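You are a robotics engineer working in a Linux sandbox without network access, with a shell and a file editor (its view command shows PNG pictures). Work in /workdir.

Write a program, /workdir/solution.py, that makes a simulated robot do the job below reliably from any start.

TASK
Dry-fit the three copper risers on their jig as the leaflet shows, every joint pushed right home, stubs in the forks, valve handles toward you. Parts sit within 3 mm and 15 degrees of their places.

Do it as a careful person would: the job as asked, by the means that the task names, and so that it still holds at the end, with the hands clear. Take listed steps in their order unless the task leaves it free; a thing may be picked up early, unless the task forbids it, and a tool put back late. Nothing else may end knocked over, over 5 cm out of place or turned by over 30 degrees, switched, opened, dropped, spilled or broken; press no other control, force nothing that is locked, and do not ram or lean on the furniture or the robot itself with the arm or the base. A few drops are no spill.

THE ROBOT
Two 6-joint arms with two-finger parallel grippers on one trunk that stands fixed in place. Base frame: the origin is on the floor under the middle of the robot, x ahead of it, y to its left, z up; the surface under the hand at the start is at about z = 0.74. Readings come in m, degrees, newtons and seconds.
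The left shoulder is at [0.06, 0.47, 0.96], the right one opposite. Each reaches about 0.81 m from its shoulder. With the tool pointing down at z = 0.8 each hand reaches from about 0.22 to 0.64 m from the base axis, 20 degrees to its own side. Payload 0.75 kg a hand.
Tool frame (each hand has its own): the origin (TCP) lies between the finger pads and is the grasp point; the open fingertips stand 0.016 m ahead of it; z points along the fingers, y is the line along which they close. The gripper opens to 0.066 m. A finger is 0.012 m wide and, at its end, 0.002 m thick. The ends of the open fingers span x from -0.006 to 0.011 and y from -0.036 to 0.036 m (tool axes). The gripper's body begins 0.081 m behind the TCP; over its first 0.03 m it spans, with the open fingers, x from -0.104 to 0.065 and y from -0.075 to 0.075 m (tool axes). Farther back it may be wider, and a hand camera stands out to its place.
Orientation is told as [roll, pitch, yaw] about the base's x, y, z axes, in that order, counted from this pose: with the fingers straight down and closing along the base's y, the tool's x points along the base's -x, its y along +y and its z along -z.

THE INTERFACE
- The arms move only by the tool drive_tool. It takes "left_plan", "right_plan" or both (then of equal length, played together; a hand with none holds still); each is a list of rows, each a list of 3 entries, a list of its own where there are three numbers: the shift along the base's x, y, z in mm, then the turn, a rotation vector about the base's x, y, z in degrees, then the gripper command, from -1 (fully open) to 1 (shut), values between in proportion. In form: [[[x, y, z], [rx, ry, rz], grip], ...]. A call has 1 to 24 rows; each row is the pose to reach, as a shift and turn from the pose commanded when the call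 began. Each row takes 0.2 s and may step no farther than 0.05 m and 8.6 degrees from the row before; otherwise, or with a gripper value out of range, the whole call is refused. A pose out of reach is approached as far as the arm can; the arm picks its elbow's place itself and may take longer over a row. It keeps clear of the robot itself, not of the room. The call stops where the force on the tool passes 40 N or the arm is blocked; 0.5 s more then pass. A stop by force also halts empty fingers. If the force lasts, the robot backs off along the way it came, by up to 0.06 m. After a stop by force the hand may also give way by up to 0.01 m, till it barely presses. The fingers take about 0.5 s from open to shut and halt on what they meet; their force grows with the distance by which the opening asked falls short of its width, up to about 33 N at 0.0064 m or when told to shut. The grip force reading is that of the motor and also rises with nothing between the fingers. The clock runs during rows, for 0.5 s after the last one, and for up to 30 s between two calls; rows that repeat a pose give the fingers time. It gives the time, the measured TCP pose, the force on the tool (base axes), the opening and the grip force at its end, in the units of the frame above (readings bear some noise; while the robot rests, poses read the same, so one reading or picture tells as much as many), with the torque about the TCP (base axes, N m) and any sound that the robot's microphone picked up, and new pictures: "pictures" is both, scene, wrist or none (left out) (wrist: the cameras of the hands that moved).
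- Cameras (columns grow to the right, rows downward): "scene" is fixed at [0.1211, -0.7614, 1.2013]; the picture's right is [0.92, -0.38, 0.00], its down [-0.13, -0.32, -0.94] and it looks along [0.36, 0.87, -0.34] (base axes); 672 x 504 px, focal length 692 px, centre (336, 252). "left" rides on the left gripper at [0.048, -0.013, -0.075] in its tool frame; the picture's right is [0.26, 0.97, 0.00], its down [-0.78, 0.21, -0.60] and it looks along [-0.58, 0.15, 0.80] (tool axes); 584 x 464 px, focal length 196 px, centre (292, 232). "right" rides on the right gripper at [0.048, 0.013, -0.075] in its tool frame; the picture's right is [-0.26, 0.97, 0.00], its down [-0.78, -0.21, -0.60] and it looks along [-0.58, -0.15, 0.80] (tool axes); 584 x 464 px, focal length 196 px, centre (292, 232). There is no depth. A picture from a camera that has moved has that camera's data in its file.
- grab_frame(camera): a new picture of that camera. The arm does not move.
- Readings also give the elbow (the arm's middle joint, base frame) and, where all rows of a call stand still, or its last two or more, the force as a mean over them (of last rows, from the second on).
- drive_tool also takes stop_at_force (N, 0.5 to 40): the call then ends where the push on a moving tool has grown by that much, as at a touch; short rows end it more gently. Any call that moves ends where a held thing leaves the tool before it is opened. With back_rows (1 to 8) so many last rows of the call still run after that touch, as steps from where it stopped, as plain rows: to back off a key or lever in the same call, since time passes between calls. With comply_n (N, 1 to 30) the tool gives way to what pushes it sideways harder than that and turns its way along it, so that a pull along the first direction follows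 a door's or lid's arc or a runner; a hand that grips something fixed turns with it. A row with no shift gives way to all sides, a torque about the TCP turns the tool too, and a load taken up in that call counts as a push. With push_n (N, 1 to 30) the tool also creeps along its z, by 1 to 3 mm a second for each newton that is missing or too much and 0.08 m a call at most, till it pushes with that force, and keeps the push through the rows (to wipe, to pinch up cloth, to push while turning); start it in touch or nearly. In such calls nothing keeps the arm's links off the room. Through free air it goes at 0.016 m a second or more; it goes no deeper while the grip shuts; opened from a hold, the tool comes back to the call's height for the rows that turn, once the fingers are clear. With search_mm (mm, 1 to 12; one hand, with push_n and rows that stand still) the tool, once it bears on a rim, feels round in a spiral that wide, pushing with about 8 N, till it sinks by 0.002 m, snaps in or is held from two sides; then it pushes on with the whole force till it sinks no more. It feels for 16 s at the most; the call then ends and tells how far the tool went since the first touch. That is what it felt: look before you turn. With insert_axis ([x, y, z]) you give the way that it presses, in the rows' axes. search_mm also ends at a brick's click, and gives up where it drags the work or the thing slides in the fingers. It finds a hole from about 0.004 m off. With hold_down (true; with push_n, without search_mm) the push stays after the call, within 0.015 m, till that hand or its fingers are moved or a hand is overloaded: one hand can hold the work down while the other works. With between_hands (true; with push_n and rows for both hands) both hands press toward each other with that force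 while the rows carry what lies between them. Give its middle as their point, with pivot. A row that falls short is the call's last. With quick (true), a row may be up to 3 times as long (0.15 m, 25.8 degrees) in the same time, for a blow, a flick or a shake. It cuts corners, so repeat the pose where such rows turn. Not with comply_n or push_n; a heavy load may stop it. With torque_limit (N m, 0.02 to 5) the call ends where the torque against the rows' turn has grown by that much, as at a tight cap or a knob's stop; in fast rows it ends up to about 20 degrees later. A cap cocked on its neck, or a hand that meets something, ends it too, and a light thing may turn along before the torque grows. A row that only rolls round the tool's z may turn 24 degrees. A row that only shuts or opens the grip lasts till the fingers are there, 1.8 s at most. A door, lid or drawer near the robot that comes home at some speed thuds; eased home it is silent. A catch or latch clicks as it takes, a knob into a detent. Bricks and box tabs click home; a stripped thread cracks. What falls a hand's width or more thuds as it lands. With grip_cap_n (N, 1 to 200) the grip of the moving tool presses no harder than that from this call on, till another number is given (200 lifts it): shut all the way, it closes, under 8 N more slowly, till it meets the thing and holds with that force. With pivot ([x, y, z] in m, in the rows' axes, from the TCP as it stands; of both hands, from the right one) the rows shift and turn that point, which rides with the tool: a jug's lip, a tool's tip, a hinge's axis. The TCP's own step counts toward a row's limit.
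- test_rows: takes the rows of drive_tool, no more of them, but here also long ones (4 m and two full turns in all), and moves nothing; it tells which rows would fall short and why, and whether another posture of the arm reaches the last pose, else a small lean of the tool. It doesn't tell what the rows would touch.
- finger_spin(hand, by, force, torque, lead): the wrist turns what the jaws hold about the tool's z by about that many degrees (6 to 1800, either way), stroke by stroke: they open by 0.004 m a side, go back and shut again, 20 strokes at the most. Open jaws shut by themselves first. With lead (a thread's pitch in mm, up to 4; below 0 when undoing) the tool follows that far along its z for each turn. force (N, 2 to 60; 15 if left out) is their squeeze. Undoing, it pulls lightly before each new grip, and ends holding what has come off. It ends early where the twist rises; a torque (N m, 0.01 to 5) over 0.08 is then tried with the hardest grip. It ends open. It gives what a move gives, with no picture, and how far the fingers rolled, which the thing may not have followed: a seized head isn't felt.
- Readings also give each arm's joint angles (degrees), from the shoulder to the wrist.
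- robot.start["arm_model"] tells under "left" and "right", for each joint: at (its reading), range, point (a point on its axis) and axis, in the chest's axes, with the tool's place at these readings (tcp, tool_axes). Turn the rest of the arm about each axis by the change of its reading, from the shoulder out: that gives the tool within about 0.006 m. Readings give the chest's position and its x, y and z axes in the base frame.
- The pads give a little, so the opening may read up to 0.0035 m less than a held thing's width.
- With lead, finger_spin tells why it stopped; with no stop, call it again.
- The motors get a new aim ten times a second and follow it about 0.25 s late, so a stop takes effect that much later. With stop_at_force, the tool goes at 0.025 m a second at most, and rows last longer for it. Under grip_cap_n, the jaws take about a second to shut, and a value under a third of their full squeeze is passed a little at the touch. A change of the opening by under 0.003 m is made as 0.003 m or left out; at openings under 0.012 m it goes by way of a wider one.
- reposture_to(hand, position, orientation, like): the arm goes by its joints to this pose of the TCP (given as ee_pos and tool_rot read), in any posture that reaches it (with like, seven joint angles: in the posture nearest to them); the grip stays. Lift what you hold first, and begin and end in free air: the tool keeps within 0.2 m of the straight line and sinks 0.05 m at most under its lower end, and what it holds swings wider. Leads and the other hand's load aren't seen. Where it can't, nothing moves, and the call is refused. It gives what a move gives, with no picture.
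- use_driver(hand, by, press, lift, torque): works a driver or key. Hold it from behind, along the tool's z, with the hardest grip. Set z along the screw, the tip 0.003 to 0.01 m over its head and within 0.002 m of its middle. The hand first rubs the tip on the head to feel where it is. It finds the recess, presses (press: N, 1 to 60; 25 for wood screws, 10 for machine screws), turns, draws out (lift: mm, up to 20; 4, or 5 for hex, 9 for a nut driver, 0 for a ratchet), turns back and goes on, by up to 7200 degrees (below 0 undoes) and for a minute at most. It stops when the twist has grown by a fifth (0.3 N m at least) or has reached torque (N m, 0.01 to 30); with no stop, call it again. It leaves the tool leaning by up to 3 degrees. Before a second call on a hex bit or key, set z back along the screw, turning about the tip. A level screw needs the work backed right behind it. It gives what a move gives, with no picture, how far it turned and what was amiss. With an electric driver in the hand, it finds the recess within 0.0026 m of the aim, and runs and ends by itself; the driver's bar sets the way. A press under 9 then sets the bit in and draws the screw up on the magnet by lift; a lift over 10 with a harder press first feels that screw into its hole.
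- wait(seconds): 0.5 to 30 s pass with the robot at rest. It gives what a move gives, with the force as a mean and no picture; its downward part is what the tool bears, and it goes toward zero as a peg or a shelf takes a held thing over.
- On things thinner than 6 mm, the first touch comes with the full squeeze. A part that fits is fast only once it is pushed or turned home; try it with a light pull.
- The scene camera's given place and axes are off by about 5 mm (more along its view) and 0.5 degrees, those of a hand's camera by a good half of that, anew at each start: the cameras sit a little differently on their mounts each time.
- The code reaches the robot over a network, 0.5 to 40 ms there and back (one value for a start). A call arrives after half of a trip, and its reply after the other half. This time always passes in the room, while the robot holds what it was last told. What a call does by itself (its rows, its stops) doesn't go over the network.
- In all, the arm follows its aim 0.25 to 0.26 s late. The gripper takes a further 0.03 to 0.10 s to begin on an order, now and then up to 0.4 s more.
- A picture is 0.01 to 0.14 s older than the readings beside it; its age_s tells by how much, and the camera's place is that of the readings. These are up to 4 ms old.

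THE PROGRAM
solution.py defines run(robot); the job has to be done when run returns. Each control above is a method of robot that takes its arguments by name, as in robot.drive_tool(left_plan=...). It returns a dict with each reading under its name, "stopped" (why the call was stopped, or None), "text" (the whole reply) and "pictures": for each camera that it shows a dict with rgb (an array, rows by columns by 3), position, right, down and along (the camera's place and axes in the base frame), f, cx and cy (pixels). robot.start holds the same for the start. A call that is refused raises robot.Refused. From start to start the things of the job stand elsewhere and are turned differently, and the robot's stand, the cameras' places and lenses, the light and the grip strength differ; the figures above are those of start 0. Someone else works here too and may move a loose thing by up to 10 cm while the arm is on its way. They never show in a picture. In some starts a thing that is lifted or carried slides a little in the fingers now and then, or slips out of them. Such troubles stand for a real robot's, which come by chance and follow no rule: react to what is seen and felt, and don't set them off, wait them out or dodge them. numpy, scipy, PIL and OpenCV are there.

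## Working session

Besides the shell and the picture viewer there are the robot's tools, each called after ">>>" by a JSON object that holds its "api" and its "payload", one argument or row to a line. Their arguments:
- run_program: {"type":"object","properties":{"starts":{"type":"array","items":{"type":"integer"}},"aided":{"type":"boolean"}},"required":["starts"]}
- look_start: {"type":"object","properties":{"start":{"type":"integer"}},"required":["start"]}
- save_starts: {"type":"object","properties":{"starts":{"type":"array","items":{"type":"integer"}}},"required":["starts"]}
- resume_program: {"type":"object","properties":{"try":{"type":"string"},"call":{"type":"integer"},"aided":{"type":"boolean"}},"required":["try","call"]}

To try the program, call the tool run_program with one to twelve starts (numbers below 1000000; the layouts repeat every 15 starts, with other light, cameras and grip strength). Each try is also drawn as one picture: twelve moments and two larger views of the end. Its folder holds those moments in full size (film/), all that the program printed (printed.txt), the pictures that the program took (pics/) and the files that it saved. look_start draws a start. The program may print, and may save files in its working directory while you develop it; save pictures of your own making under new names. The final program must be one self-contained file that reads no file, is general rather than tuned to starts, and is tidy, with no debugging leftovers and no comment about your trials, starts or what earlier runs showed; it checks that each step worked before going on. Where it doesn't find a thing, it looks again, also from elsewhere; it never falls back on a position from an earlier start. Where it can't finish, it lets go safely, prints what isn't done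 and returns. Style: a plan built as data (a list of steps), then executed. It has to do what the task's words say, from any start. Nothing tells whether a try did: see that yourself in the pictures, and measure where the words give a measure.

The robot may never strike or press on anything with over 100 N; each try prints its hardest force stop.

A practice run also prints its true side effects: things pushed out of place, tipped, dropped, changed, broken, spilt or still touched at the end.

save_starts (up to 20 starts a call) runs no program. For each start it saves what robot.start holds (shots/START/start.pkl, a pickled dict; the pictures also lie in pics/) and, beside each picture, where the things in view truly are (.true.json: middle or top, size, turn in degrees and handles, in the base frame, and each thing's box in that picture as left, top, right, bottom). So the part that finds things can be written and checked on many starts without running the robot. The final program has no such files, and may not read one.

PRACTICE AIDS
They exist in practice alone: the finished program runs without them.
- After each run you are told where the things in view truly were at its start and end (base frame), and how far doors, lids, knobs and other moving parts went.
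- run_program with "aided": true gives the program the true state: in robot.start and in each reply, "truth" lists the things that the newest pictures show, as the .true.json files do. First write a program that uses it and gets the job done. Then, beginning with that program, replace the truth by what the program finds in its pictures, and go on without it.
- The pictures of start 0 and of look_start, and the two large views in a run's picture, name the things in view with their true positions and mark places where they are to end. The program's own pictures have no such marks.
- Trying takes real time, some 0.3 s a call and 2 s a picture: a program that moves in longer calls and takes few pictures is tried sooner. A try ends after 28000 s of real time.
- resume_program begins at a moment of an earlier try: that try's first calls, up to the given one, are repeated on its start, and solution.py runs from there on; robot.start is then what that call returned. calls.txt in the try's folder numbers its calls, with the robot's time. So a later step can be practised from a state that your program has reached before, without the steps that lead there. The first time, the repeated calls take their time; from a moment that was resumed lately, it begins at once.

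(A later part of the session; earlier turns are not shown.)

```bash
cd /workdir && cat src/h_work.py
```

```text
# ---------------------------------------------------------------- handling parts

class Handler(Planner):
    """Takes loose parts and sets them down."""

    def sights(self, arm, part):
        """Correct a resting part's place by a look from close by. Tells whether it is there."""
        view = self.look(arm)
        share = fit([view], opaque(self.things()), {part: on_bench(part, 3)}, shaky=(0.01, 0.01))[part]
        _, redness, warmth = view.tones[view.covered([part]) * view.unscreened > 0].T
        return share > 0.35 and np.mean((redness < -0.15) & (warmth > -0.25)) < 0.25

    def approach(self, arm, visit):
        """Bring the open hand to where it starts in on a part."""
        self.park(self.other(arm))
        self.set_jaws(arm, visit.opening)
        self.errand = arm, visit.tool
        self.go(arm, arm.solve(visit.tool @ shift(-BACK_OFF * Z)))

    def bring(self, arm, visit):
        """Bring the held part to where its way in begins."""
        self.errand = arm, visit.tool
        self.go(arm, arm.solve(shift(visit.way[-1]) @ visit.pose @ inv(arm.grip)))

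    def grip(self, arm, part, grasp, tool):
        """Shut the jaws on a part and check its width."""
        self.slide(arm, tool)
        self.settle(arm, tool, np.zeros(3), tool[:3, 2], 1.2 * MM, 1.5 * MM)
        self.set_jaws(arm, 0)
        if not -4.5 * MM < arm.width - part.shape.grasps.width[grasp] < 2.5 * MM:
            self.let_go(arm, part.shape.grasps.width[grasp])
            raise Lost(part)
        arm.held, arm.grasp, arm.grip, arm.bias = part, grasp, inv(part.shape.grasps.tool[grasp]), np.eye(4)

    def let_go(self, arm, width=0):
        self.ease(arm)
        arm.held = None
        self.set_jaws(arm, min(max(arm.width + 2 * MM, width) + GAPE, OPEN))
        self.slide(arm, arm.pose() @ shift(-BACK_OFF * Z))

    def take(self, part, move):
        arm, visit = move.arm, move.visits[0]
        part.T = visit.pose
        self.approach(arm, visit)
        if not self.sights(arm, part):
            if part not in self.confirmed:
                raise Lost(part)
            part.T = visit.pose
        self.grip(arm, part, move.grasp, part.T @ inv(visit.pose) @ visit.tool)
        self.slide(arm, shift(visit.way[-1]) @ arm.pose())

    def in_grip(self, arm, doubt):
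        """The spread of a held part."""
        tool = arm.pose()
        return spread(tool[:3, :3], np.multiply((2, 1, 2), doubt), np.multiply((2, 3, 2), doubt), tool[:3, 3] - arm.held.T[:3, 3])

    def set_down(self, arm, visit):
        """Lower the held part till it bears lightly on the bench, and leave it there."""
        part, tool = arm.held, visit.pose @ inv(arm.grip)
        self.bring(arm, visit)
        self.slide(arm, shift(5 * MM * Z) @ tool)
        self.push(arm, shift(-min(lowest((inv(self.bench) @ tool)[None], 0)[0], 2.5 * MM) * Z) @ tool, Z, 1.5)
        rest = shift((part.middle - apply(visit.pose, part.shape.middle)) * (1, 1, 0)) @ visit.pose
        self.let_go(arm)
        part.T = rest

    def stow(self, arm):
        """Set the held part down anywhere, as it is held."""
        merit = np.where(np.arange(len(arm.held.shape.grasps)) == arm.grasp, 0, np.inf)
        moves = [move for stage in self.stages(arm.held) if (move := choose_grasp([arm], [stage], merit))]
        if not moves:
            raise Trouble(f"there is no place to set the {arm.held.name} down")
        self.set_down(arm, min(moves, key=lambda move: move.cost).visits[0])

    def unblocked(self, part, move):
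        """The part and its move, or those of a part that has to be moved out of the way first."""
        chosen, visits = [part], list(move.visits)
        while blockers := [thing for visit in move.visits for thing in visit.blockers if thing not in chosen]:
            clearing = self.staging(blockers[0], self.last_use(blockers[0]), shunned=visits)
            if not clearing:
                break
            part, move = blockers[0], clearing
            chosen, visits = chosen + [part], visits + move.visits
        return part, move

    def carry(self, part, move):
        self.take(part, move)
        self.set_down(move.arm, move.visits[1])

    def fetch(self, step):
        """Get a part for a step into a hand, held as the joint needs it. Gives the hand's move."""
        for _ in range(8):
            wanted, move, direct = self.next_move(step)
            part, move = self.unblocked(wanted, move)
            if direct and part is wanted:
                self.take(part, move)
                return move
            self.carry(part, move)
        raise Trouble(f"the {step.part} does not come to hand")

    def make_room(self):
        """Move the parts that the risers would shut in to where they stay in reach."""
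        for wanted in [part for part in self.loose if self.crowds_jig(part)]:
            while self.crowds_jig(wanted) and self.shut_in(wanted) and (move := self.staging(wanted, self.last_use(wanted))):
                self.carry(*self.unblocked(wanted, move))


# ---------------------------------------------------------------- making joints

GAP, FORK, ROUNDS = 4 * MM, 48 * MM, 45
ROCKING = ((0, 0), (2.5, 1), (-2.5, -1), (0, 2), (2.5, -2), (-2.5, 2), (0, -2), (2.5, 1), (-2.5, -1))
# How far a stub is left pushed back (mm) and dipped (degrees). An elbow is too light to hold its stub up unless it leans back.
POISE = {"cold": (1, 1), "hot": (1, 1), "return": (2.7, 1.5)}
STIR = (0.5, 0.7, 0.7, 0.7, 0.5)
SPIRAL = (*np.linspace(0.5, 2.2, 13), 1.6, 0.8)


def apart(T, seat):
    """How far a part's end is out from its seat, and how far aside."""
    x, y, z = (inv(seat) @ T)[:3, 3]
    return z, np.hypot(x, y)


def progress(part, seat):
    out, aside = apart(part.T, seat)
    sunk = depth(part.name) - out
    return "entered" if sunk > 2.5 * MM and aside < max(3.5 * MM, 0.7 * sunk) else "outside"


def across(T):
    """The level direction across a level part: a turn about it lifts the part's outer end."""
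    return unit(np.cross(T[:3, 2], Z))


def shows_bore(view, T):
    """Whether a picture shows a stub's dark bore where a cap at T has its face."""
    face, side = (view.pixels(apply(T, ring(radius * MM, z * MM))) for radius, z in ((2, 14), (6, 4)))
    return (unit(view.eye - T[:3, 3]) @ T[:3, 2] > 0.25 and sample(view.unscreened, face).all()
            and sample(view.rgb, face).mean() < 0.22 * sample(view.rgb, side).mean())


class Fitter(Handler):
    """Joins a held part to its riser under the other hand's camera."""

    def side_view(self, arm, place, heights, eyes, things, screens, nearest, slant=0.15):
        """Bring a camera to where it sees a part at some heights from the side, across the lines of sight from other eyes."""
        probes = apply(place, np.vstack([ring(9 * MM, z) for z in heights]))
        sights = unit(np.reshape(eyes, (-1, 3)) - probes.mean(0))
        self.go(arm, *viewpoints(arm, probes, things, screens, lambda way: 4 * (way @ place[:3, 2] - slant) ** 2
                                 + 4 * ((way @ sights.T) ** 2).sum(1), (nearest, 0.3)))

    def watch(self, arm, step, visit, spent=()):
        """Post the other hand's camera at a joint, clear of all that the holding hand is to do there."""
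        part, seat = arm.held, visit.pose
        tool = seat @ inv(arm.grip)
        stops = [arm.things(arm.solve(T)) for T in (shift(visit.way[1]) @ tool, tool, tool @ shift(-BACK_OFF * Z))]
        self.side_view(self.other(arm), seat, (6 * MM, 24 * MM), [apply(tool, EYE), *spent],
                       self.things() + sum(stops, arm.things()) + [Thing(part.name, part.shape, seat)],
                       opaque(self.things(part, self.mounted[step.below])) + stops[0], 0.09)

    def on_riser(self, key, doubt):
        """Put a mounted part at its place, to be fitted from there. Gives its spread, with `doubt` along x, y and z."""
        part = self.mounted[key]
        part.T = self.places[key]
        if part.name == "flange":
            return spread(np.eye(3), 0.3, 0.2)
        spin = 0.1 if part.shape.spins_freely(part.T) else 4
        return spread(np.eye(3), doubt, (2, 3, spin), part.middle - part.T[:3, 3])

    def measure(self, arm, step, pose, doubt):
        """Fit the held part and the one that takes it in both cameras. Gives the seat, as the holding arm counts it."""
        part, base = arm.held, self.mounted[step.below]
        views = [self.look(arm), self.look(self.other(arm))]
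        loose = {base: self.on_riser(step.below, (3.5 if is_level(pose) else 1.5, 1.5, 1)), part: self.in_grip(arm, doubt)}
        believed = views[0].T
        views[0].T = twisted(believed, 0.6 * twist_between(believed, inv(arm.bias) @ believed))
        part.T = views[0].T @ inv(believed) @ part.T
        shares = fit(views, opaque(self.things()), loose, [thing for thing in self.landmarks if thing is not base])
        socket = base.T @ outlet(step.base, step.part)
        if step.part == "cap" and progress(part, socket) == "entered":
            part.T = frame(swing(part.T[:3, 2], socket[:3, 2]) @ part.T[:3, :3], apply(socket, apart(part.T, socket)[0] * Z))
            shares |= fit(views, opaque(self.things()), {part: spread(part.T[:3, :3], (0.4, 0.4, 2), 1.5)}, shaky=(0.01, 0.01))
        arm.bias = believed @ inv(views[0].T)
        part.T = arm.bias @ part.T
        arm.grip = inv(arm.pose()) @ part.T
        if min(shares.values()) < 0.3:
            return None
        mouth, axis = apply(socket, depth(step.part) * Z), pose[:3, 2]
        if step.part == "long tube":
            fork = apply(self.places[step.riser, "flange"], -FORK * X)
            axis = unit(unit((fork - mouth) * (1, 1, 0)) + 2 * DEG * Z)
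        elif step.part == "cap":
            axis = base.T[:3, 2]
        return arm.bias @ frame(swing(pose[:3, 2], axis) @ pose[:3, :3], mouth - depth(step.part) * axis)

    def hover(self, arm, seat, out, lift=0):
        """Hold the part so far out from its seat."""
        T = shift(lift * Z) @ seat @ shift(out * Z) @ inv(arm.grip)
        if norm(twist_between(arm.pose(), T) / np.repeat((10 * MM, 4 * DEG), 3)) > 1:
            self.slide(arm, T, 6 * MM)
        self.settle(arm, T, arm.grip[:3, 3], seat[:3, 2], 1.2 * MM, 2 * MM)

    def advance(self, arm, seat, out, force, radii=()):
        """Push the held part on till it is so far out from its seat. Tells how far out it is."""
        self.push(arm, seat @ shift(out * Z) @ inv(arm.grip), seat[:3, 2], force, radii)
        return apart(arm.held.T, seat)[0]

    def peck(self, arm, seat, place, firm):
        """Try the part in the mouth; on a firm mouth, feel round for it. Tells whether it seems to have gone in."""
        mouth = depth(arm.held.name)
        plunge = max(6 * MM - apart(place, seat)[0], 3.5 * MM) if is_level(seat) else (2 if firm else 4.5) * MM
        self.hover(arm, seat, mouth + GAP)
        out = self.advance(arm, seat, mouth - min(plunge, 6 * MM), 0.5)
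        if firm and out > mouth - 2.5 * MM:
            out = self.advance(arm, seat, mouth - 2 * MM, 2.5, SPIRAL)
        return out < mouth - 2.5 * MM

    def press_down(self, arm, step, seat, place):
        """Push an entered part, and all under it, to the bottom of their sockets."""
        seat = seat @ shift(min(apart(place, seat)[0] + MM, 0) * Z)
        if self.advance(arm, seat, MM, 2, STIR) < 6 * MM:
            self.advance(arm, seat, -0.5 * MM, 5, STIR)
        self.lay(arm, step, place)

    def press_in(self, arm, step, place):
        """Rock an entered stub or cap in by short steps till the riser, leaning back, yields no more; then right the riser."""
        side, pitch = across(place), 0.5 if step.part == "cap" else 3
        out, drift, stalls = apart(arm.held.T, place)[0], 0, 0
        for yaw, nod in ROCKING:
            line = twisted(place, np.r_[-drift * side, (yaw * Z + (pitch + nod) * side) * DEG])
            self.advance(arm, line, out - 3.5 * MM, 2.5, STIR)
            before, out = out, apart(arm.held.T, place)[0]
            drift = np.clip(drift + 0.5 * (arm.held.T - place)[:3, 3] @ side, -3 * MM, 3 * MM)
            stalls = (stalls + 1) * (before - out < 0.8 * MM)
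            if out < -6 * MM or stalls > 2 * (out > -3.5 * MM):
                break
        self.lay(arm, step, place, max(out + 4 * MM, 0))

    def lay(self, arm, step, place, out=0):
        """Hold an entered part at ease, in line with its place, and so right the riser. A level one stays so far out."""
        if is_level(place):
            lean, dip = POISE[step.riser]
            fork = place[:3, 3] - place[:3, 2] * (place[:3, 2] @ (place - arm.bias @ self.jig.T)[:3, 3] - FORK)
            rest = frame(from_rotvec(-dip * DEG * across(place)), fork) @ shift(-fork) @ place @ shift((out - lean * MM) * Z)
        else:
            rest = place @ shift(apart(arm.held.T, place)[0] * Z)
        for _ in range(3):
            self.slide(arm, rest @ inv(arm.grip), 3 * MM, free=False)
            if norm((arm.held.T - rest)[:3, 3]) < MM:
                return

    def join(self, arm, step, visit, doubt):
        """Measure and act by turns till the held part is pressed home. When that drags on, watch from elsewhere.

        Tells how the part was last seen: home, entered or outside.
        """
        mouth, level, state = depth(step.part), is_level(visit.pose), progress(arm.held, visit.pose)
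        rest, skew, spent, stale, presses, watches = None, np.zeros(3), [], np.inf, 0, 0
        for left in reversed(range(ROUNDS)):
            with self.while_holding(arm):
                if stale > 6 and watches < 6:
                    watches, doubt = watches + 1, max(doubt, 1.5)
                    self.watch(arm, step, visit, spent)
                    spent, stale = spent[-1:] + [self.other(arm).camera()[:3, 3]], 0
                seat = self.measure(arm, step, visit.pose, doubt)
                if seat is None:
                    doubt, stale = 3, stale + 4
                    continue
                (out, aside), place, doubt, stale = apart(arm.held.T, seat), arm.bias @ visit.pose, 1, stale + 1
                state = progress(arm.held, seat)
                if state == "entered" and presses and out < 1.5 * MM:
                    if level or apart(arm.held.T, place)[1] > MM:
                        self.lay(arm, step, place)
                    return "home"
                if not left or state == "entered" and presses > 5:
                    break
                if state == "entered" and (presses != 2 or step.part != "long tube"):
                    presses, stale = presses + 1, stale - (not presses)
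                    if level:
                        self.press_in(arm, step, place)
                    else:
                        self.press_down(arm, step, seat if rest is None else rest, place)
                elif out < mouth + MM:
                    miss = np.cross(np.cross(seat[:3, 2], (arm.held.T - seat)[:3, 3]), seat[:3, 2]) * (1, 1, 0)
                    skew = np.clip(skew - 0.5 * miss * (aside < 2 * MM), -MM, MM)
                    self.hover(arm, seat if rest is None else rest, mouth + GAP)
                elif aside > 2.5 * MM or out > mouth + 2.5 * GAP:
                    if step.part == "long tube" and aside > 10 * MM:
                        self.hover(arm, seat, mouth + GAP, 17 * MM)
                    self.hover(arm, seat, mouth + GAP)
                else:
                    rest, presses = seat, 0
                    any(self.peck(arm, shift(skew) @ seat, place, step.base == "flange") for _ in range(1 if level else 3))
        return state

    @contextmanager
    def while_holding(self, arm):
        """Go on after a trouble, so long as the hand still holds its part."""
        try:
            yield
        except Trouble as trouble:
            if not arm.holds():
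                raise
            print(f"Trouble: {trouble}.")

    def withdraw(self, arm, visit):
        """Draw the held part out of its joint, and out of the fork."""
        if apart(arm.held.T, visit.pose)[1] < 15 * MM:
            for offset in visit.way[1:]:
                self.slide(arm, shift(offset) @ visit.pose @ inv(arm.grip), 6 * MM, free=False)

    def fault(self, step, views):
        """Fit a mounted part and the one that takes it. Tells whether it is gone, or amiss, or else None."""
        part, base, place = self.mounted[step.key], self.mounted[step.below], self.places[step.key]
        loose = {base: self.on_riser(step.below, (1.5, 1.5, 1)), part: self.on_riser(step.key, 1.5 + np.abs(place[:3, 2]))}
        share = 1
        for _ in range(3):
            if share < 0.5:
                part.T = base.T @ outlet(step.base, step.part)
            share = fit(views, opaque(self.things()), loose, [thing for thing in self.landmarks if thing is not base])[part]
        if step.part == "cap" and any(shows_bore(view, part.T) for view in views):
            return "gone"
        if share < (0.35 if step.part == "cap" else 0.42):
            part.T = place
            return "amiss"
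        turned = 0 if part.shape.round else abs(twist_between(place, part.T)[5])
        astray = norm(part.middle - apply(place, part.shape.middle))
        if (apart(part.T, base.T @ outlet(step.base, step.part))[0] > 2.2 * MM or astray > (2.6 if step.part == "cap" else 2.2) * MM
                or turned > (8 if "valve" in part.name else 4) * DEG):
            return "amiss"
        return None

    def look_over(self, step):
        """New pictures of a mounted part's joint, one from each hand."""
        part, views = self.mounted[step.key], []
        for arm in self.arms:
            self.park(self.other(arm))
            self.side_view(arm, self.places[step.key], (6 * MM, 24 * MM, 2 * part.shape.middle[2]), [view.eye for view in views],
                           self.things(), opaque(self.things(part, self.mounted[step.below])), 0.12,
                           0.6 if step.part == "cap" and not views else 0.15)
            views.append(self.look(arm))
        return views

    def fasten(self, arm, step, visit, doubt=1.5):
        """Join the held part and let go of it. Tells whether it is seen to sit right.

        When joining fails, a part that may be in its joint is left there. Another is drawn back.
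        """
        part, state = arm.held, None
        with suppress(Trouble):
            state = self.join(arm, step, visit, doubt)
            if state == "outside":
                self.withdraw(arm, visit)
                state = "withdrawn"
        if state == "withdrawn":
            raise Unjoined(f"the {step} does not go in")
        self.loose.remove(part)
        self.mounted[step.key] = part
        self.let_go(arm)
        return state == "home" and not self.fault(step, [self.look(arm), self.look(self.other(arm))])


# ---------------------------------------------------------------- the whole job

TRIES = {"survey": 3, "make_room": 4, "mount": 8, "review": 8, "refit": 3}


class Job(Fitter):
    """Works through the agenda. A task may give further tasks, which are done before the rest."""

    def mount(self, step):
        if step.key in self.mounted:
            return [("review", step)]
        move = self.fetch(step)
        self.bring(move.arm, move.visits[1])
        return [] if self.fasten(move.arm, step, move.visits[1]) else [("review", step)]

    def remount(self, step):
        self.mounted.pop(step.key, None)
        return review_below(step) + [("mount", step), ("review", step)]

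    def review(self, step):
        """Look at a mounted part anew. A fault counts when two pairs of pictures show it."""
        faults = []
        while step.key in self.mounted and len(set(faults)) == len(faults):
            faults.append(self.fault(step, self.look_over(step)))
            if not faults[-1]:
                return []
        return [("refit", step)] if faults[-1:] == ["amiss"] else self.remount(step)

    def refit(self, step):
        """Take hold of a mounted part again and seat it."""
        if step.key not in self.mounted:
            return self.remount(step)
        part = self.mounted[step.key]
        move = choose_grasp(self.arms, [self.target(part, step)], part.shape.joining)
        if not move:
            raise Trouble(f"no hand can get at the {step}")
        arm, visit = move.arm, move.visits[0]
        self.approach(arm, visit)
        try:
            self.grip(arm, part, move.grasp, part.T @ inv(self.places[step.key]) @ visit.tool)
        except Lost:
            return self.remount(step)
        self.loose.append(self.mounted.pop(step.key))
        self.fasten(arm, step, visit, 3)
        return [("review", step)]

    def recover(self, trouble):
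        """Note a snag, empty the hands, and look for the parts whose places are no longer known."""
        if isinstance(trouble, (NoWay, Unjoined)) and self.errand:
            self.snags.append(self.errand)
        lost = [trouble.part] if isinstance(trouble, Lost) and trouble.part in self.loose else []
        for arm in self.arms:
            if arm.held and not arm.holds():
                lost.append(arm.held)
                arm.held = None
        self.loose = [part for part in self.loose if part not in lost]
        for arm in self.arms:
            if arm.held:
                self.stow(arm)
        if lost or isinstance(trouble, Missing):
            self.search(near=lost[0].middle if lost else None)
            self.confirmed = [part for part in self.loose for old in lost if norm(part.middle - old.middle) < 8 * MM]

    def work(self, agenda):
        """Do the tasks in turn, recovering and trying again when one goes wrong. Gives those that are not done."""
        agenda, tried, skipped, trouble = list(agenda), Counter(), [], None
        while agenda:
            task = action, *steps = agenda[0]
            tried[task] += 1
            if tried[task] > TRIES[action]:
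                if action in ("survey", "mount"):
                    break
                del agenda[0]
                skipped += [task] if steps else []
                continue
            try:
                if trouble:
                    self.recover(trouble)
                self.errand = None
                agenda[:1], trouble = getattr(self, action)(*steps) or [], None
            except Trouble as new:
                print(f"Trouble: {new}.")
                agenda[:0], trouble = review_below(*steps) if isinstance(new, Unjoined) else [], new
        return skipped + agenda

    def leave(self):
        """Set down what is held, and bring both hands clear of the work."""
        for _ in range(4):
            try:
                self.recover(None)
                return self.park(*self.arms)
            except Trouble as trouble:
                print(f"Trouble: {trouble}.")


def run(robot):
    job = Job(robot)
    undone = job.work(AGENDA)
    job.leave()
    for task in undone:
        print("Not done:", *task)
    if not undone:
        print("All three risers are fitted and checked.")
```

```bash
cd /workdir && cat build.py tmp/full.py dev/trial.py dev/ed.py; cat dev/ghost.py tmp/p2.py
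```

```text
import glob,sys
s=''.join(open(f).read() for f in sorted(glob.glob('/workdir/src/[a-z]_*.py')))
open('/workdir/dev/sol.py','w').write(s)
if 'final' in sys.argv: open('/workdir/solution.py','w').write(s)
import sys; sys.path.insert(0,'/workdir/dev')
from trial import *
def body(j): finish(j,AGENDA)
def run(robot): trial(robot,body)
from rig import *
import glob,copy,resource
TN={'medium cut':'medium tube','long cut':'long tube','short cut':'short tube','tee':'tee','elbow':'elbow','end cap':'cap','red-':'red valve','blue-':'blue valve','arrester':'arrester'}
def kind_of(t): return next((v for k,v in TN.items() if k in t['name']),t['name'])
def fact(t): c=np.array(t['centre'])*1e3; return f"{kind_of(t)[:4]}({c[0]:.0f},{c[1]:.0f},{c[2]:.0f} t{t['tilt']} y{t['yaw']:.0f})"
def facts(j,riser):
    p=j.places[riser,'flange'][:3,3]
    return ' '.join(fact(t) for t in sorted(j.robot.seen,key=lambda t:t['centre'][2]) if abs(t['centre'][1]-p[1])<.025 and abs(t['centre'][0]-p[0]+.05)<.09 and t['centre'][2]>.785)
def near(j,p):
    T=[t for t in j.robot.seen if kind_of(t)==p.name]
    return fact(min(T,key=lambda t:norm(np.array(t['centre'])-p.middle))) if T else ''
def off(j,key):
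    p=j.mounted[key]; P=j.places[key]; d=(p.middle-apply(P,p.shape.middle))/MM; w=twist_between(P,p.T)[3:]/DEG
    return f"{key[1][:4]}[{d[0]:.1f} {d[1]:.1f} {d[2]:.1f}|{w[0]:.0f} {w[1]:.0f} {w[2]:.0f}]"
def wrap(name,before=None,after=None):
    f=getattr(Job,name)
    def g(j,*a,**k):
        if before: before(j,*a,**k)
        r=f(j,*a,**k)
        if after: after(j,r,*a,**k)
        return r
    setattr(Job,name,g)
LAST={}
_fit=sol.fit
def fit(views,things,loose,*a,**k):
    who=sys._getframe(1).f_code.co_name
    if who in('measure','sights','fault') and len(loose)+(who=='sights')>1:
        s=LAST['spy']; V=[copy.copy(v) for v in views]
        for v in V: v.rgb=cv2.imencode('.png',v.rgb,[cv2.IMWRITE_PNG_COMPRESSION,1])[1]; v.arm=None
        os.makedirs('fits',exist_ok=True); os.path.exists(f'fits/{s.n:04d}_{who}.pkl') or dump((V,things,loose,a,k,s.seen),f'fits/{s.n:04d}_{who}.pkl')
    r=_fit(views,things,loose,*a,**k); LAST.update(views=views,things=list(things)+[t for t in loose if t not in things],shares={**LAST['shares'],**r} if who=='measure' and len(loose)==1 else r); return r
sol.fit=fit
def snap(j,tag,P,size=150):
    V=LAST['views']; sheet([crop(v,LAST['things'],P,size,3) for v in V[:4]],min(len(V),4),f'{j.robot.n:04d}_{tag}.jpg')
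def sh(): return ' '.join(f'{x:.2f}' for x in LAST['shares'].values())
def m_after(j,seat,arm,step,pose,doubt):
    part=arm.held; b=(apply(arm.bias,part.T[:3,3])-part.T[:3,3])/MM
    x=None if seat is None else (inv(frame(swing(Z,seat[:3,2]),seat[:3,3]))@part.T)
    G=part.shape.grasps.tool[arm.grasp]; s=twist_between(inv(G),arm.grip)
    j.robot.say('  meas',None if x is None else f'{(x[:3,3]/MM).round(1)} tilt {angle_between(x[:3,2],Z)/DEG:.0f}',sh(),'bias',b.round(1),'slip',(s[:3]/MM).round(1),(s[3:]/DEG).round(),off(j,(step.riser,step.base)),facts(j,step.riser))
    T=part.T; part.T=inv(arm.bias)@T; snap(j,'m',pose[:3,3]); part.T=T
wrap('measure',after=m_after)
wrap('advance',after=lambda j,r,arm,seat,out,force,radii=():j.robot.say(f'     push to {out/MM:.1f} {force}N -> {r/MM:.1f} aside {apart(arm.held.T,seat)[1]/MM:.1f}',j.robot.last[arm.name+'_wrist_force']))
wrap('hover',after=lambda j,r,arm,seat,out,lift=0:j.robot.say('     hover',(np.array(apart(arm.held.T,shift(lift*Z)@seat))/MM).round(1)))
wrap('lay',after=lambda j,r,arm,step,place,out=0:j.robot.say('     lay',((arm.held.T-place)[:3,3]/MM).round(1)))
wrap('take',before=lambda j,part,m:j.robot.say('take',told(j,part,m)),after=lambda j,r,part,m:j.robot.say('  width',m.arm.width))
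def s_before(j,arm,part): LAST['was']=part.T
def s_after(j,r,arm,part):
    d=twist_between(LAST['was'],part.T); j.robot.say('  sight',r,sh(),(d[:3]/MM).round(1),(d[3:]/DEG).round(),(part.middle/MM).round(1),near(j,part)); snap(j,'s',part.middle,200)
wrap('sights',s_before,s_after)
wrap('set_down',after=lambda j,r,arm,v:j.robot.say('  set down'))
wrap('recover',before=lambda j,t:j.robot.say('RECOVER',t,t and [f.name for f in traceback.extract_tb(t.__traceback__) if f.name!='g']),after=lambda j,r,t:checkpoint(j,f'recovered, missing {j.missing()}'))
def w_after(j,r,arm,step,visit,spent=()):
    w=j.other(arm).camera()[:3,3]-visit.pose[:3,3]; w0=apply(visit.tool,EYE)-visit.pose[:3,3]
    j.robot.say(f'  watch d{norm(w)/MM:.0f} axis{angle_between(w,visit.pose[:3,2])/DEG:.0f} own{angle_between(w,w0)/DEG:.0f}')
wrap('watch',after=w_after)
def g_after(j,r,step,views):
    p,b=j.mounted[step.key],j.mounted[step.below]
    j.robot.say('  fault',r,sh(),off(j,step.below),off(j,step.key),f'rel {apart(p.T,b.T@outlet(step.base,step.part))[0]/MM:.1f}',facts(j,step.riser)); snap(j,'g',p.middle,220)
wrap('fault',after=g_after)
def checkpoint(j,tag): dump(j,f'cp{j.robot.n:04d}.pkl'); j.robot.say('==',tag,f'clock {j.robot.last["clock"]:.0f} cpu {time.process_time():.0f} mem {resource.getrusage(0).ru_maxrss//1000}')
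for a in ('mount','refit','review'): wrap(a,after=lambda j,r,step,a=a:checkpoint(j,f'{a} {step.riser} {step.part} -> {[t[0] for t in r]}'))
wrap('survey',after=lambda j,r:checkpoint(j,f'survey jig {j.jig.T[:3,3]/MM} missing {j.missing()}'))
wrap('search',after=lambda j,r,*a,**k:j.robot.say('search done, missing',j.missing(),[f'{p.name[:4]}{(p.middle/MM).round().astype(int).tolist()}' for p in j.loose]))
def finish(j,agenda):
    undone=j.work(agenda); j.leave(); undone=[' '.join(map(str,t)) for t in undone]; j.robot.say('UNDONE',undone); print('undone',len(undone),undone[:3])
def rest_of(j): return [t for t in AGENDA[2:] if t[0]!='mount' or t[1].key not in j.mounted]
def trial(robot,body,cp=None):
    s=LAST['spy']=Spy(robot)
    if cp: j=load(cp,s); s.n=int(cp[-8:-4]); j.__dict__.setdefault('confirmed',[]); j.__dict__.setdefault('snags',[]); j.errand=None
    else: j=Job(s)
    try: body(j)
    except Exception: s.say(traceback.format_exc()); checkpoint(j,'crash')
    finally: s.close()
def sub(p,*pairs):
    p='/workdir/'+p; s=open(p).read()
    for a,b in zip(pairs[::2],pairs[1::2]):
        assert a in s,(p,a); s=s.replace(a,b)
    open(p,'w').write(s)
def between(p,a,b,new):
    p='/workdir/'+p; s=open(p).read(); i=s.index(a); k=s.index(b,i) if b else len(s)
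    open(p,'w').write(s[:i]+new+s[k:])
from rig import *
def worldn(n):
    "a planner with the parts found in layout n"
    j0,V,P,T=load(f'/workdir/tmp/sv{n}.pkl'); w=load(f'/workdir/tmp/w{n}.pkl')
    j=Job.__new__(Job); j.arms=w.arms; j.left,j.right=w.arms; j.mounted={}; j.places={}; j.furnish(w.jig.T,P); j.loose=w.parts
    for a in j.arms: a.bias=np.eye(4); a.grasp=None; a.excess=np.zeros(6); a.__dict__.pop('friction',None)
    if n==1:
        k=KINDS['blue valve']; j.loose.append(Thing('blue valve',k,j.bench@frame(turn(2,1.),(-.264,.27,0))@k.rests[0]))
    return j
def ghostly(j):
    j.rows=0; j.posts=[]
    def move(paths,pace=30*MM,free=True):
        for a,p in paths.items():
            j.rows+=len(a.schedule(np.atleast_2d(p),pace)[0])+2.5
            a.counted=np.atleast_2d(p)[-1]-a.offset; a.aim=a.counted-a.sag(a.counted)
            if a.held: a.held.T=a.pose()@a.grip
    def jaws(a,o): a.opening=o; a.width=o if o else j.w-.002
    grip=j.grip
    def g(arm,part,grasp,tool): j.w=part.shape.grasps.width[grasp]; grip(arm,part,grasp,tool); part.T=arm.pose()@arm.grip
    def join(arm,step,visit,doubt):
        t=time.process_time(); j.watch(arm,step,visit); o=j.other(arm); w=o.camera()[:3,3]-visit.pose[:3,3]; w0=arm.camera()[:3,3]-visit.pose[:3,3]
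        print(f'      watch d{norm(w)/MM:.0f} axis{angle_between(w,visit.pose[:3,2])/DEG:.0f} own{angle_between(w,w0)/DEG:.0f} {time.process_time()-t:.1f}s')
        j.slide(arm,shift(visit.way[1])@visit.tool); j.slide(arm,visit.tool); j.posts.append((step,arm.name,arm.q,arm.grip,visit.pose)); print('      q',(arm.q/DEG).round()); return "home"
    j.move=move; j.ease=lambda a:None; j.push=lambda a,T,*x:j.slide(a,T); j.set_jaws=jaws; j.look=lambda a:None; j.sights=lambda *a:True; j.grip=g; j.join=join; j.fault=lambda *a:None; j.confirmed=[]; j.snags=[]; j.errand=None
    sol.fit=lambda *a,**k:None
    rt=sol.__dict__.setdefault('route0',sol.route); j.routes=Counter()
    def route(arm,goal,things,berth):
        t=time.process_time(); p=rt(arm,goal,things,berth); j.routes[round(berth/MM),p is not None]+=1; j.routes['t']+=time.process_time()-t; return p
    sol.route=route
    take=j.take
    def tk(part,m): print('    take',told(j,part,m),flush=True); take(part,m)
    j.take=tk
import sys; sys.path.insert(0,'/workdir/dev')
from ghost import *
for n in map(int,sys.argv[1:]):
    j=worldn(n); ghostly(j); print('LAYOUT',n,j.jig.T[:2,3]); t0=t=time.process_time()
    j.make_room(); print(f'  room {time.process_time()-t:.1f}s')
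    for step in PLAN:
        for k in range(3):
            t=time.process_time()
            try: j.mount(step); print('  ',step.riser,step.part,f'{time.process_time()-t:.1f}s',flush=True); break
            except Trouble as e:
                print('  TROUBLE',step,e,traceback.format_exc().count('\n'),[f.name for f in traceback.extract_tb(e.__traceback__)],flush=True)
                dump((j.arms,j.loose,j.mounted),f'/workdir/tmp/tr{n}.pkl')
                j.snags.append(j.errand)
                for a in j.arms:
                    if a.held: a.held.T=j.bench@shift((-.2,0,0))@a.held.shape.rests[0]; a.held=None
                    a.counted=PARK-a.offset
        else: j.mounted[step.key]=Thing(step.part,KINDS[step.part],j.places[step.key])
    pickle.dump(j.posts,open(f'/workdir/tmp/posts{n}.pkl','wb')); print('DONE',n,f'cpu {time.process_time()-t0:.0f} sim {j.rows*.2:.0f}',dict(j.routes))
```

```bash
cd /workdir && cat tmp/r5.py tmp/r6.py tmp/pl.py tmp/x.sh tmp/fin.py dev/rig.py; ls runs | tail -30; df -h /workdir | tail -1
```

```text
import sys; sys.path.insert(0,'/workdir/dev')
from ghost import *
def case(n):
    if n=='a': j=worldn(4); return j,[p for p in j.loose if p.name=='red valve'][0],(43,46),.0218
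    if n=='b':
        j=load('/workdir/runs/042_start26/cp0066.pkl'); return j,max([p for p in j.loose if p.name=='short tube'],key=lambda p:p.middle[0]),(32,39,42),.0159
    if n=='c':
        j=load('/workdir/runs/042_start15/cp0697.pkl'); return j,[p for p in j.loose if p.name=='cap'][0],(8,11),.0173
if __name__=='__main__':
  for n in 'abc':
    j,part,hs,w=case(n); print(n,rel(j,part.middle),j.jig.T[:2,3])
    things=[t for t in j.things(part) if t not in j.loose]
    for arm in j.arms:
      for mode,rolls in (('level',(0,180)),('roll15',(-15,15,165,195)),('roll30',(-30,30,150,210)),('push',np.arange(0,360,15))):
        az,ti,ro,h=grid(np.arange(-90,91,3),np.arange(10,85,3),rolls,hs if mode!='push' else (8,))
        R=leaning(az*DEG,ti*DEG,ro*DEG); P=part.T[:3,3]+h[:,None]*MM*Z
        if mode=='push': P=P+(w/2+.004)*np.cross(Z,unit(R[:,:,2]*(1,1,0)))*-arm.sign*RNG.choice([-1,1],(len(P),1))
        T=frame(R,P-R[:,:,2]*12*MM); q=arm.solve(T); ok=np.isfinite(strain(q))
        if not ok.any(): print('  ',arm.name,mode,'no reach'); continue
        idx=np.nonzero(ok)[0]; mv=arm.movers(q[idx],0.002 if mode=='push' else w+.011,False); c=clearance(mv,things,.02)
        b=np.argsort(-c)[:3]; print('  ',arm.name,mode,len(idx),(c>0).sum(),[(az[idx[i]].item(),ti[idx[i]].item(),ro[idx[i]].item(),h[idx[i]].item(),round(c[i]/MM,1).item()) for i in b],(q[idx[b[0]]]/DEG).round())
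        if mode=='level': print('        ',[(t.name,round(x/MM).__int__()) for t in j.things(part) if (x:=clearance(arm.movers(q[idx[b[:1]]],w+.011,False),[t],.01)[0])<.008])
from r5 import *
j,part,hs,w=case('a'); arm=j.right
az,ti,ro,h=grid(np.arange(0,91,2),np.arange(30,85,2),(0,180),(46,))
R=leaning(az*DEG,ti*DEG,ro*DEG); P=part.T[:3,3]+h[:,None]*MM*Z
T=frame(R,P-R[:,:,2]*12*MM); q=arm.solve(T); idx=np.nonzero(np.isfinite(strain(q)))[0]; rows=[]
for i in idx:
    out={}
    for m,(shape,F) in enumerate(arm.movers(q[i][None],.033,False)):
        for k,s in enumerate(shape.solids):
            S=s.surface(3*MM); Pp=apply(inv(j.jig.T)@F[0],S); d=JIG.distance(Pp)
            if d.min()<4*MM: out[m,k]=(round(d.min()/MM,1).item(),(Pp[d.argmin()]/MM).round().astype(int).tolist(),(S[d.argmin()]/MM).round().astype(int).tolist(),int((d<0).sum()))
    rows.append((sum(v[3] for v in out.values())-min([v[0] for v in out.values()]+[4]),az[i],ti[i],ro[i],(q[i]/DEG).round(),out))
for r in sorted(rows,key=lambda r:r[0])[:8]: print(*r[1:])
print(twist_between(j.jig.T,part.T)[3:]/DEG)
"planned rows of calls: where they lead and their clearance"
import sys; sys.path.insert(0,'/workdir/dev')
from rig import *
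run,cp,a,b,h=sys.argv[1],int(sys.argv[2]),int(sys.argv[3]),int(sys.argv[4]),sys.argv[5]
log=pickle.load(open(f'/workdir/runs/{run}/log.pkl','rb')); j=load(f'/workdir/runs/{run}/cp{cp:04d}.pkl'); arm=getattr(j,h)
aim=arm.pose(arm.aim)
for i in range(cp,b):
    n,k,r=log[i]
    if h+'_plan' not in k: continue
    rows=[twisted(aim,np.r_[np.array(p)*MM,np.array(w)*DEG]) for p,w,g in k[h+'_plan']]; aim=rows[-1]; arm.read(r)
    if i+1<a: continue
    Q=arm.solve(np.array(rows)); Q=Q+arm.sag(Q)+arm.offset
    print(i+1,len(rows),'q',(arm.q/DEG).round(1),'aim-q',((Q[-1]-arm.q)/DEG).round(1),'d',(twist_between(arm.pose(),arm.pose(Q[-1]))/np.repeat((MM,DEG),3)).round(1),r[h+'_wrist_force'],r['stopped'],[x for x in r if 'reach' in x or 'short' in x])
    if len(sys.argv)>6:
        for t in j.things():
            c=clearance(arm.movers(Q,arm.width,False),[t],.03)/MM
            if c.min()<15: print('     ',t.name,rel(j,t.middle),c.round().astype(int).tolist())
        print('     dq',(np.abs(np.diff(Q,axis=0)).max(1)/DEG).round().astype(int).tolist())
#!/bin/bash
# run from to [width]
awk -F'[][ ]' -v a=$2 -v b=$3 '$2>=a && $2<=b' /workdir/runs/$1/exp.txt | sed -E 's/^\[([0-9]+) [0-9]+s\]/\1/; s/ bias \[[^]]*\]//; s/  +/ /g; s/medi\([^)]*\) //' | cut -c1-${4:-215}
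"final truth against the nominal places"
import sys,pickle,re,numpy as np
NOM={'medium':[(0,80,800),(0,0,800),(0,-80,796.5)],'tee':[(-8,80,845),(-8,0,845)],'elbow':[(-9.7,-80,835.4)],'long':[(-59.8,80,845),(-59.8,0,845),(-63.3,-80,845)],
'cap':[(-100.9,80,845),(-100.9,0,845),(-104.4,-80,845)],'short':[(0,80,879.5),(0,0,879.5)],'valve':[(-11,80,914),(-11,0,914)],'arrester':[(0,80,966),(0,0,966)]}
def judge(T,x0,y0):
    out=[];worst=0
    for t in T:
        k=next((k for k in NOM if k in t['name']),None)
        if not k: continue
        c=np.array(t['centre'])*1e3-(x0,y0,0); d=c-np.array(NOM[k]); i=np.linalg.norm(d,axis=1).argmin(); e=np.linalg.norm(d[i]); worst=max(worst,e)
        if e>1.9: out.append(f"{'HCR'[i] if k!='elbow' else 'R'}-{k}({d[i][0]:.0f},{d[i][1]:.0f},{d[i][2]:.0f})={e:.1f}")
    return worst,out
if __name__=='__main__':
  for run in sys.argv[1:]:
    log=pickle.load(open(f'/workdir/runs/{run}/log.pkl','rb')); L=open(f'/workdir/runs/{run}/exp.txt').read().split('\n')
    jig=[float(x) for x in re.search(r'jig \[ *([-\d.]+) +([-\d.]+)',[l for l in L if 'survey jig' in l][0]).groups()]
    x0=round((jig[0]-545)/50)*50+545; y0=round(jig[1]/50)*50
    T=next(x[2]['truth'] for x in log[::-1] if x[2].get('truth')); w,o=judge(T,x0,y0)
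    print(run,len(log),len(T),f'worst {w:.1f}',*o)
import pickle,sys,time,traceback,os
import numpy as np, cv2
import sol
from sol import *
np.set_printoptions(suppress=True,linewidth=220,precision=2)
SHAPES={**KINDS,**{k:v for k,v in vars(sol).items() if isinstance(v,Shape)},**{f'n{i}':v for i,v in enumerate(NEIGHBOURS)},'f0':FINGERS[0],'f1':FINGERS[1]}
NAMES={id(v):k for k,v in SHAPES.items()}
def dump(o,f):
    class P(pickle.Pickler):
        def persistent_id(s,x): return 'robot' if isinstance(x,Spy) else NAMES.get(id(x))
    with open(f,'wb') as h: P(h).dump(o)
def load(f,robot=None):
    class U(pickle.Unpickler):
        def persistent_load(s,k): return robot if k=='robot' else SHAPES.get(k,PLINTH)
    with open(f,'rb') as h: o=U(h).load()
    for x in (o if isinstance(o,tuple) else [o]):
        if isinstance(x,Body): x.robot=robot; x.__dict__.setdefault('snags',[]); x.__dict__.setdefault('errand',None)
    return o
def _state(v): return {k:x for k,x in v.__dict__.items() if k not in('tones','unscreened','colours')}
Thing.landmark=property(lambda t:t.name in('jig','flange'),lambda t,v:None)
View.__getstate__=_state
class Spy:
    "logs every call"
    def __init__(s,robot):
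        s.robot=robot; s.Refused=robot.Refused; s.start=robot.start; s.t0=time.time()
        s.n=0; s.last=s.start; s.seen=s.start.get('truth',[]); s.out=open('exp.txt','w'); s.log=[]
    def __getattr__(s,name):
        def call(**k):
            r=getattr(s.robot,name)(**k); s.n+=1; s.seen=r.get('truth') or s.seen
            s.log.append((name,k,{a:b for a,b in r.items() if a!='pictures'}))
            if 'left_ee_pos' in r: s.last=r
            snd=[l for l in r['text'].split('\n') if any(w in l for w in ('sound','click','thud','heard','stopped','reach','left the'))]
            if snd: s.say('   !!',snd)
            return r
        return call
    def say(s,*a): print(f'[{s.n} {time.time()-s.t0:.0f}s]',*a,file=s.out,flush=True)
    def truth(s,name,p):
        T=[t for t in s.seen if name in t['name']]
        if not T: return None
        t=min(T,key=lambda t:np.linalg.norm(np.array(t['centre'])-p)); return t['centre'],t['tilt'],t['yaw']
    def save(s,o,name): dump(o,f'{name}.pkl'); s.say('checkpoint',name)
    def close(s): pickle.dump(s.log,open('log.pkl','wb')); s.out.close()
def draw(v,things,scale=2,col=(0,255,255)):
    im=cv2.resize(v.rgb[...,::-1],None,fx=scale,fy=scale,interpolation=cv2.INTER_CUBIC)
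    for t in things:
        e=(t.landmark or isinstance(t.shape,Kind)) and v.edges(t,things,1,1.5*MM)
        if e:
            for u in ((v.pixels(e[0])+.5)*scale).astype(int): im[u[1],u[0]]=col
    return im
def crop(v,things,P,size=130,scale=4):
    u=np.clip(v.pixels(P).astype(int)-size//2,0,[584-size,464-size])*scale
    return draw(v,things,scale)[u[1]:u[1]+size*scale,u[0]:u[0]+size*scale]
def sheet(ims,cols,out='/workdir/tmp/m.png',scale=1):
    ims=list(ims)
    while len(ims)%cols: ims.append(np.zeros_like(ims[0]))
    cv2.imwrite(out,cv2.resize(np.vstack([np.hstack(ims[i:i+cols]) for i in range(0,len(ims),cols)]),None,fx=scale,fy=scale,interpolation=cv2.INTER_AREA))
def full(v,things,scale=1.3):
    im=cv2.resize(v.rgb[...,::-1],None,fx=scale,fy=scale,interpolation=cv2.INTER_CUBIC)
    for t in things:
        e=(t.landmark or isinstance(t.shape,Kind)) and v.edges(t,things,1,2.5*MM)
        if e:
            for u in ((v.pixels(e[0])+.5)*scale).astype(int): im[u[1]:u[1]+2,u[0]:u[0]+2]=(255,255,0) if t.landmark else (255,0,255)
    return im
def rel(j,p): return (apply(inv(j.jig.T),p)/MM).round().astype(int).tolist()
def tool(T):
    z=T[:3,2]; az=np.arctan2(z[1],z[0]); tilt=np.arccos(-z[2]); R=leaning(az,tilt,0).T@T[:3,:3]
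    return f"az{az/DEG:.0f}/t{tilt/DEG:.0f}/r{np.arctan2(R[1,0],R[0,0])/DEG:.0f}"
def told(j,part,m):
    g=part.shape.grasps[m.grasp]; v=m.visits[-1]
    return f"{part.name}@{rel(j,part.middle)[:2]} {m.arm.name[0].upper()} c{m.cost:.1f} hold{(g.middle/MM).round().astype(int).tolist()} d{norm(g.middle-g.tool[:3,3])/MM:.0f} "+' > '.join(tool(v.tool) for v in m.visits)+(f' STAGE{rel(j,apply(v.pose,part.shape.middle))}' if len(v.way)<=2 else '')+''.join(f' BLOCK {b.name}' for v in m.visits for b in v.blockers)
030_start13
031_start13
032_start13
032_start3
033_start0
033_start13
034_start0
035_start0
036_start0
037_start0
038_start0
039_start0
040_start10
040_start13
040_start2
040_start3
040_start5
040_start8
041_start10
041_start13
041_start2
041_start3
041_start5
041_start8
042_start15
042_start16
042_start21
042_start22
042_start24
042_start26
/dev/vda        252G  6.8G   75G   9% /
```

```bash
cd /workdir && grep -E "take|RECOVER|search done|==|UNDONE|!!" runs/042_start24/exp.txt | cut -c1-260 | head -70
```

```text
[67 156s] search done, missing [] ['long[687, -278, 750]', 'cap[429, -108, 748]', 'cap[412, 160, 747]', 'cap[368, 180, 747]', 'tee[382, -235, 748]', 'long[491, -241, 749]', 'tee[409, 104, 748]', 'elbo[513, -31, 749]', 'shor[433, -166, 761]', 'blue[439, 28, 765
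[67 156s] == survey jig [644.78 -56.73 759.06] missing [] clock 163 cpu 24 mem 520
[67 164s] take short tube@[-108, -56] R c4.0 hold[0, 0, 25] d2 az-3/t20/r177 > az-40/t20/r-180 STAGE[-260, 10, 5]
[71 172s] RECOVER a short tube is not where it was ['work', 'make_room', 'carry', 'take']
[81 196s] search done, missing [] ['long[687, -278, 750]', 'cap[429, -108, 748]', 'cap[412, 160, 747]', 'cap[368, 180, 747]', 'tee[382, -235, 748]', 'long[491, -241, 749]', 'tee[409, 104, 748]', 'elbo[513, -31, 749]', 'shor[433, -166, 761]', 'blue[439, 28, 765
[81 196s] == recovered, missing [] clock 202 cpu 33 mem 520
[81 210s] take arrester@[-107, 88] L c3.9 hold[0, 0, 42] d2 az-40/t30/r1 > az9/t30/r-0 STAGE[-230, 280, 22]
[93 252s] take short tube@[-108, -55] R c4.0 hold[0, 0, 25] d2 az-1/t20/r-0 > az-1/t20/r-0 STAGE[-260, 10, 5]
[106 289s] take medium tube@[-138, 172] R c12.9 hold[0, 0, 52] d12 az59/t50/r179 > az65/t50/r180
[142 366s] == mount cold medium tube -> [] clock 338 cpu 54 mem 520
[142 371s] take medium tube@[-41, 173] L c8.3 hold[0, 0, 52] d12 az9/t60/r0 > az-66/t60/r0
[147 386s] RECOVER a medium tube is not where it was ['work', 'mount', 'fetch', 'take']
[156 417s] search done, missing [] ['long[687, -278, 750]', 'cap[429, -108, 748]', 'cap[412, 160, 747]', 'cap[368, 180, 747]', 'tee[382, -235, 748]', 'long[491, -241, 749]', 'tee[409, 104, 748]', 'elbo[513, -31, 749]', 'shor[433, -166, 761]', 'blue[439, 28, 76
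[156 417s] == recovered, missing [] clock 386 cpu 65 mem 520
[156 422s] take medium tube@[-41, 171] L c8.3 hold[0, 0, 52] d12 az9/t60/r-0 > az-66/t60/r0
[187 473s] == mount hot medium tube -> [] clock 445 cpu 73 mem 520
[187 479s] take medium tube@[-89, 219] L c4.4 hold[0, 0, 45] d2 az29/t30/r-1 > az-70/t30/r1 STAGE[-200, 10, 14]
[201 505s] take medium tube@[-200, 10] R c4.2 hold[0, 0, 31] d12 az-1/t60/r-0 > az71/t60/r-0
[237 565s] == mount return medium tube -> [] clock 553 cpu 84 mem 520
[237 567s] take tee@[-261, -180] R c6.1 hold[0, 0, 44] d12 az58/t29/r179 > az9/t60/r-0 STAGE[-200, 10, 7]
[253 608s] take tee@[-199, 11] R c4.2 hold[0, 0, 44] d2 az114/t60/r-0 > az14/t60/r-0
[287 694s] == mount cold tee -> [] clock 654 cpu 91 mem 520
[287 697s] take tee@[-237, 158] L c16.0 hold[0, 0, 6] d12 az-86/t50/r1 > az49/t40/r179 STAGE[-260, 150, 7] BLOCK arrester BLOCK arrester
[305 734s] take tee@[-261, 150] L c5.6 hold[0, 0, 44] d8 az-70/t50/r0 > az-30/t50/r0
[340 804s] == mount hot tee -> [] clock 760 cpu 98 mem 520
[340 804s] take elbow@[-132, 24] R c10.9 hold[-22, 0, 28] d12 az-5/t21/r179 > az180/t20/r-180 STAGE[-260, -180, -10]
[356 839s] take elbow@[-261, -180] R c9.4 hold[-22, 0, 28] d12 az89/t20/r179 > az69/t90/r-90
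[386 893s] == mount return elbow -> [] clock 849 cpu 103 mem 520
[386 894s] take long tube@[-153, -186] R c7.1 hold[0, 0, 61] d12 az-96/t31/r-180 > az9/t31/r-168
[465 1099s] == mount cold long tube -> [] clock 981 cpu 118 mem 520
[465 1103s] take long tube@[-32, -196] R c9.6 hold[0, 0, 82] d12 az86/t18/r-0 > az59/t20/r-0 STAGE[-260, 150, -10]
[479 1141s] take long tube@[-258, 150] L c7.9 hold[0, 0, 61] d12 az59/t40/r-180 > az-8/t41/r171
[515 1207s] == mount hot long tube -> [] clock 1086 cpu 127 mem 520
[515 1208s] take long tube@[45, -221] R c11.1 hold[0, 0, 75] d12 az33/t14/r-46 > az29/t12/r30
[565 1315s] == mount return long tube -> [] clock 1182 cpu 134 mem 520
[565 1316s] take cap@[-215, -54] R c4.9 hold[0, 0, 11] d12 az-1/t50/r-0 > az6/t41/r-171
[609 1444s] == mount cold cap -> [] clock 1279 cpu 139 mem 520
[609 1445s] take cap@[-234, 215] L c4.7 hold[0, 0, 11] d12 az39/t50/r-0 > az-14/t42/r162
[646 1579s] == mount hot cap -> [] clock 1361 cpu 144 mem 520
[646 1580s] take cap@[-279, 234] R c5.8 hold[0, 0, 11] d12 az49/t50/r-0 > az13/t42/r-162
[689 1705s] == mount return cap -> [] clock 1449 cpu 149 mem 520
[689 1706s] take short tube@[-260, 11] R c3.3 hold[0, 0, 32] d2 az79/t60/r-0 > az17/t60/r-0
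[727 1779s] == mount cold short tube -> [] clock 1522 cpu 153 mem 520
[727 1779s] take short tube@[-210, -112] L c4.9 hold[0, 0, 32] d8 az-41/t61/r-0 > az-54/t60/r0
[803 1933s] == mount hot short tube -> [] clock 1654 cpu 159 mem 520
[803 1934s] take blue valve@[-206, 83] R c5.1 hold[0, 0, 20] d2 az6/t50/r-0 > az14/t50/r-0
[832 1996s] == mount cold blue valve -> [] clock 1706 cpu 163 mem 520
[832 1998s] take red valve@[-175, -211] R c6.5 hold[0, 0, 20] d2 az-79/t1/r178 > az-20/t0/r-155 STAGE[-240, 0, 6]
[837 2014s] RECOVER a red valve is not where it was ['work', 'mount', 'fetch', 'carry', 'take']
[893 2206s] search done, missing ['red valve'] ['arre[419, 225, 779]', 'arre[469, 174, 782]']
[893 2206s] == recovered, missing ['red valve'] clock 1888 cpu 203 mem 520
[893 2206s] RECOVER no red valve is to be found ['work', 'mount', 'fetch', 'next_move']
[915 2254s] search done, missing [] ['arre[419, 225, 779]', 'arre[469, 174, 782]', 'red [468, -261, 765]']
[915 2254s] == recovered, missing [] clock 1944 cpu 210 mem 520
[915 2254s] take red valve@[-174, -206] R c6.5 hold[0, 0, 20] d2 az-109/t1/r150 > az-20/t0/r-155 STAGE[-240, 0, 6]
[928 2280s] take red valve@[-239, 0] L c6.3 hold[0, 0, 43] d12 az-75/t70/r0 > az-16/t70/r-0
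[941 2300s] RECOVER a red valve is not where it was ['work', 'mount', 'fetch', 'take', 'grip']
[952 2326s] search done, missing [] ['arre[419, 225, 779]', 'arre[469, 174, 782]', 'red [407, -57, 765]']
[952 2326s] == recovered, missing [] clock 2030 cpu 214 mem 520
[952 2326s] take red valve@[-238, -3] L c6.0 hold[0, 0, 43] d12 az-72/t70/r1 > az-16/t70/r-0
[961 2338s] RECOVER a red valve is not where it was ['work', 'mount', 'fetch', 'take', 'grip']
[973 2385s] search done, missing [] ['arre[419, 225, 779]', 'arre[469, 174, 782]', 'red [402, -56, 763]']
[973 2385s] == recovered, missing [] clock 2085 cpu 223 mem 520
[973 2385s] take red valve@[-243, -1] L c6.9 hold[0, 0, 43] d12 az-68/t61/r1 > az-16/t60/r-0
[982 2403s] RECOVER a red valve is not where it was ['work', 'mount', 'fetch', 'take', 'grip']
[994 2440s] search done, missing [] ['arre[419, 225, 779]', 'arre[469, 174, 782]', 'red [405, -60, 765]']
[994 2440s] == recovered, missing [] clock 2133 cpu 226 mem 520
[994 2440s] take red valve@[-240, -6] L c7.3 hold[0, 0, 43] d12 az-63/t60/r0 > az-16/t60/r-0
[1004 2459s] RECOVER a red valve is not where it was ['work', 'mount', 'fetch', 'take', 'grip']
[1060 2658s] search done, missing ['red valve'] ['arre[419, 225, 779]', 'arre[469, 174, 782]']
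```

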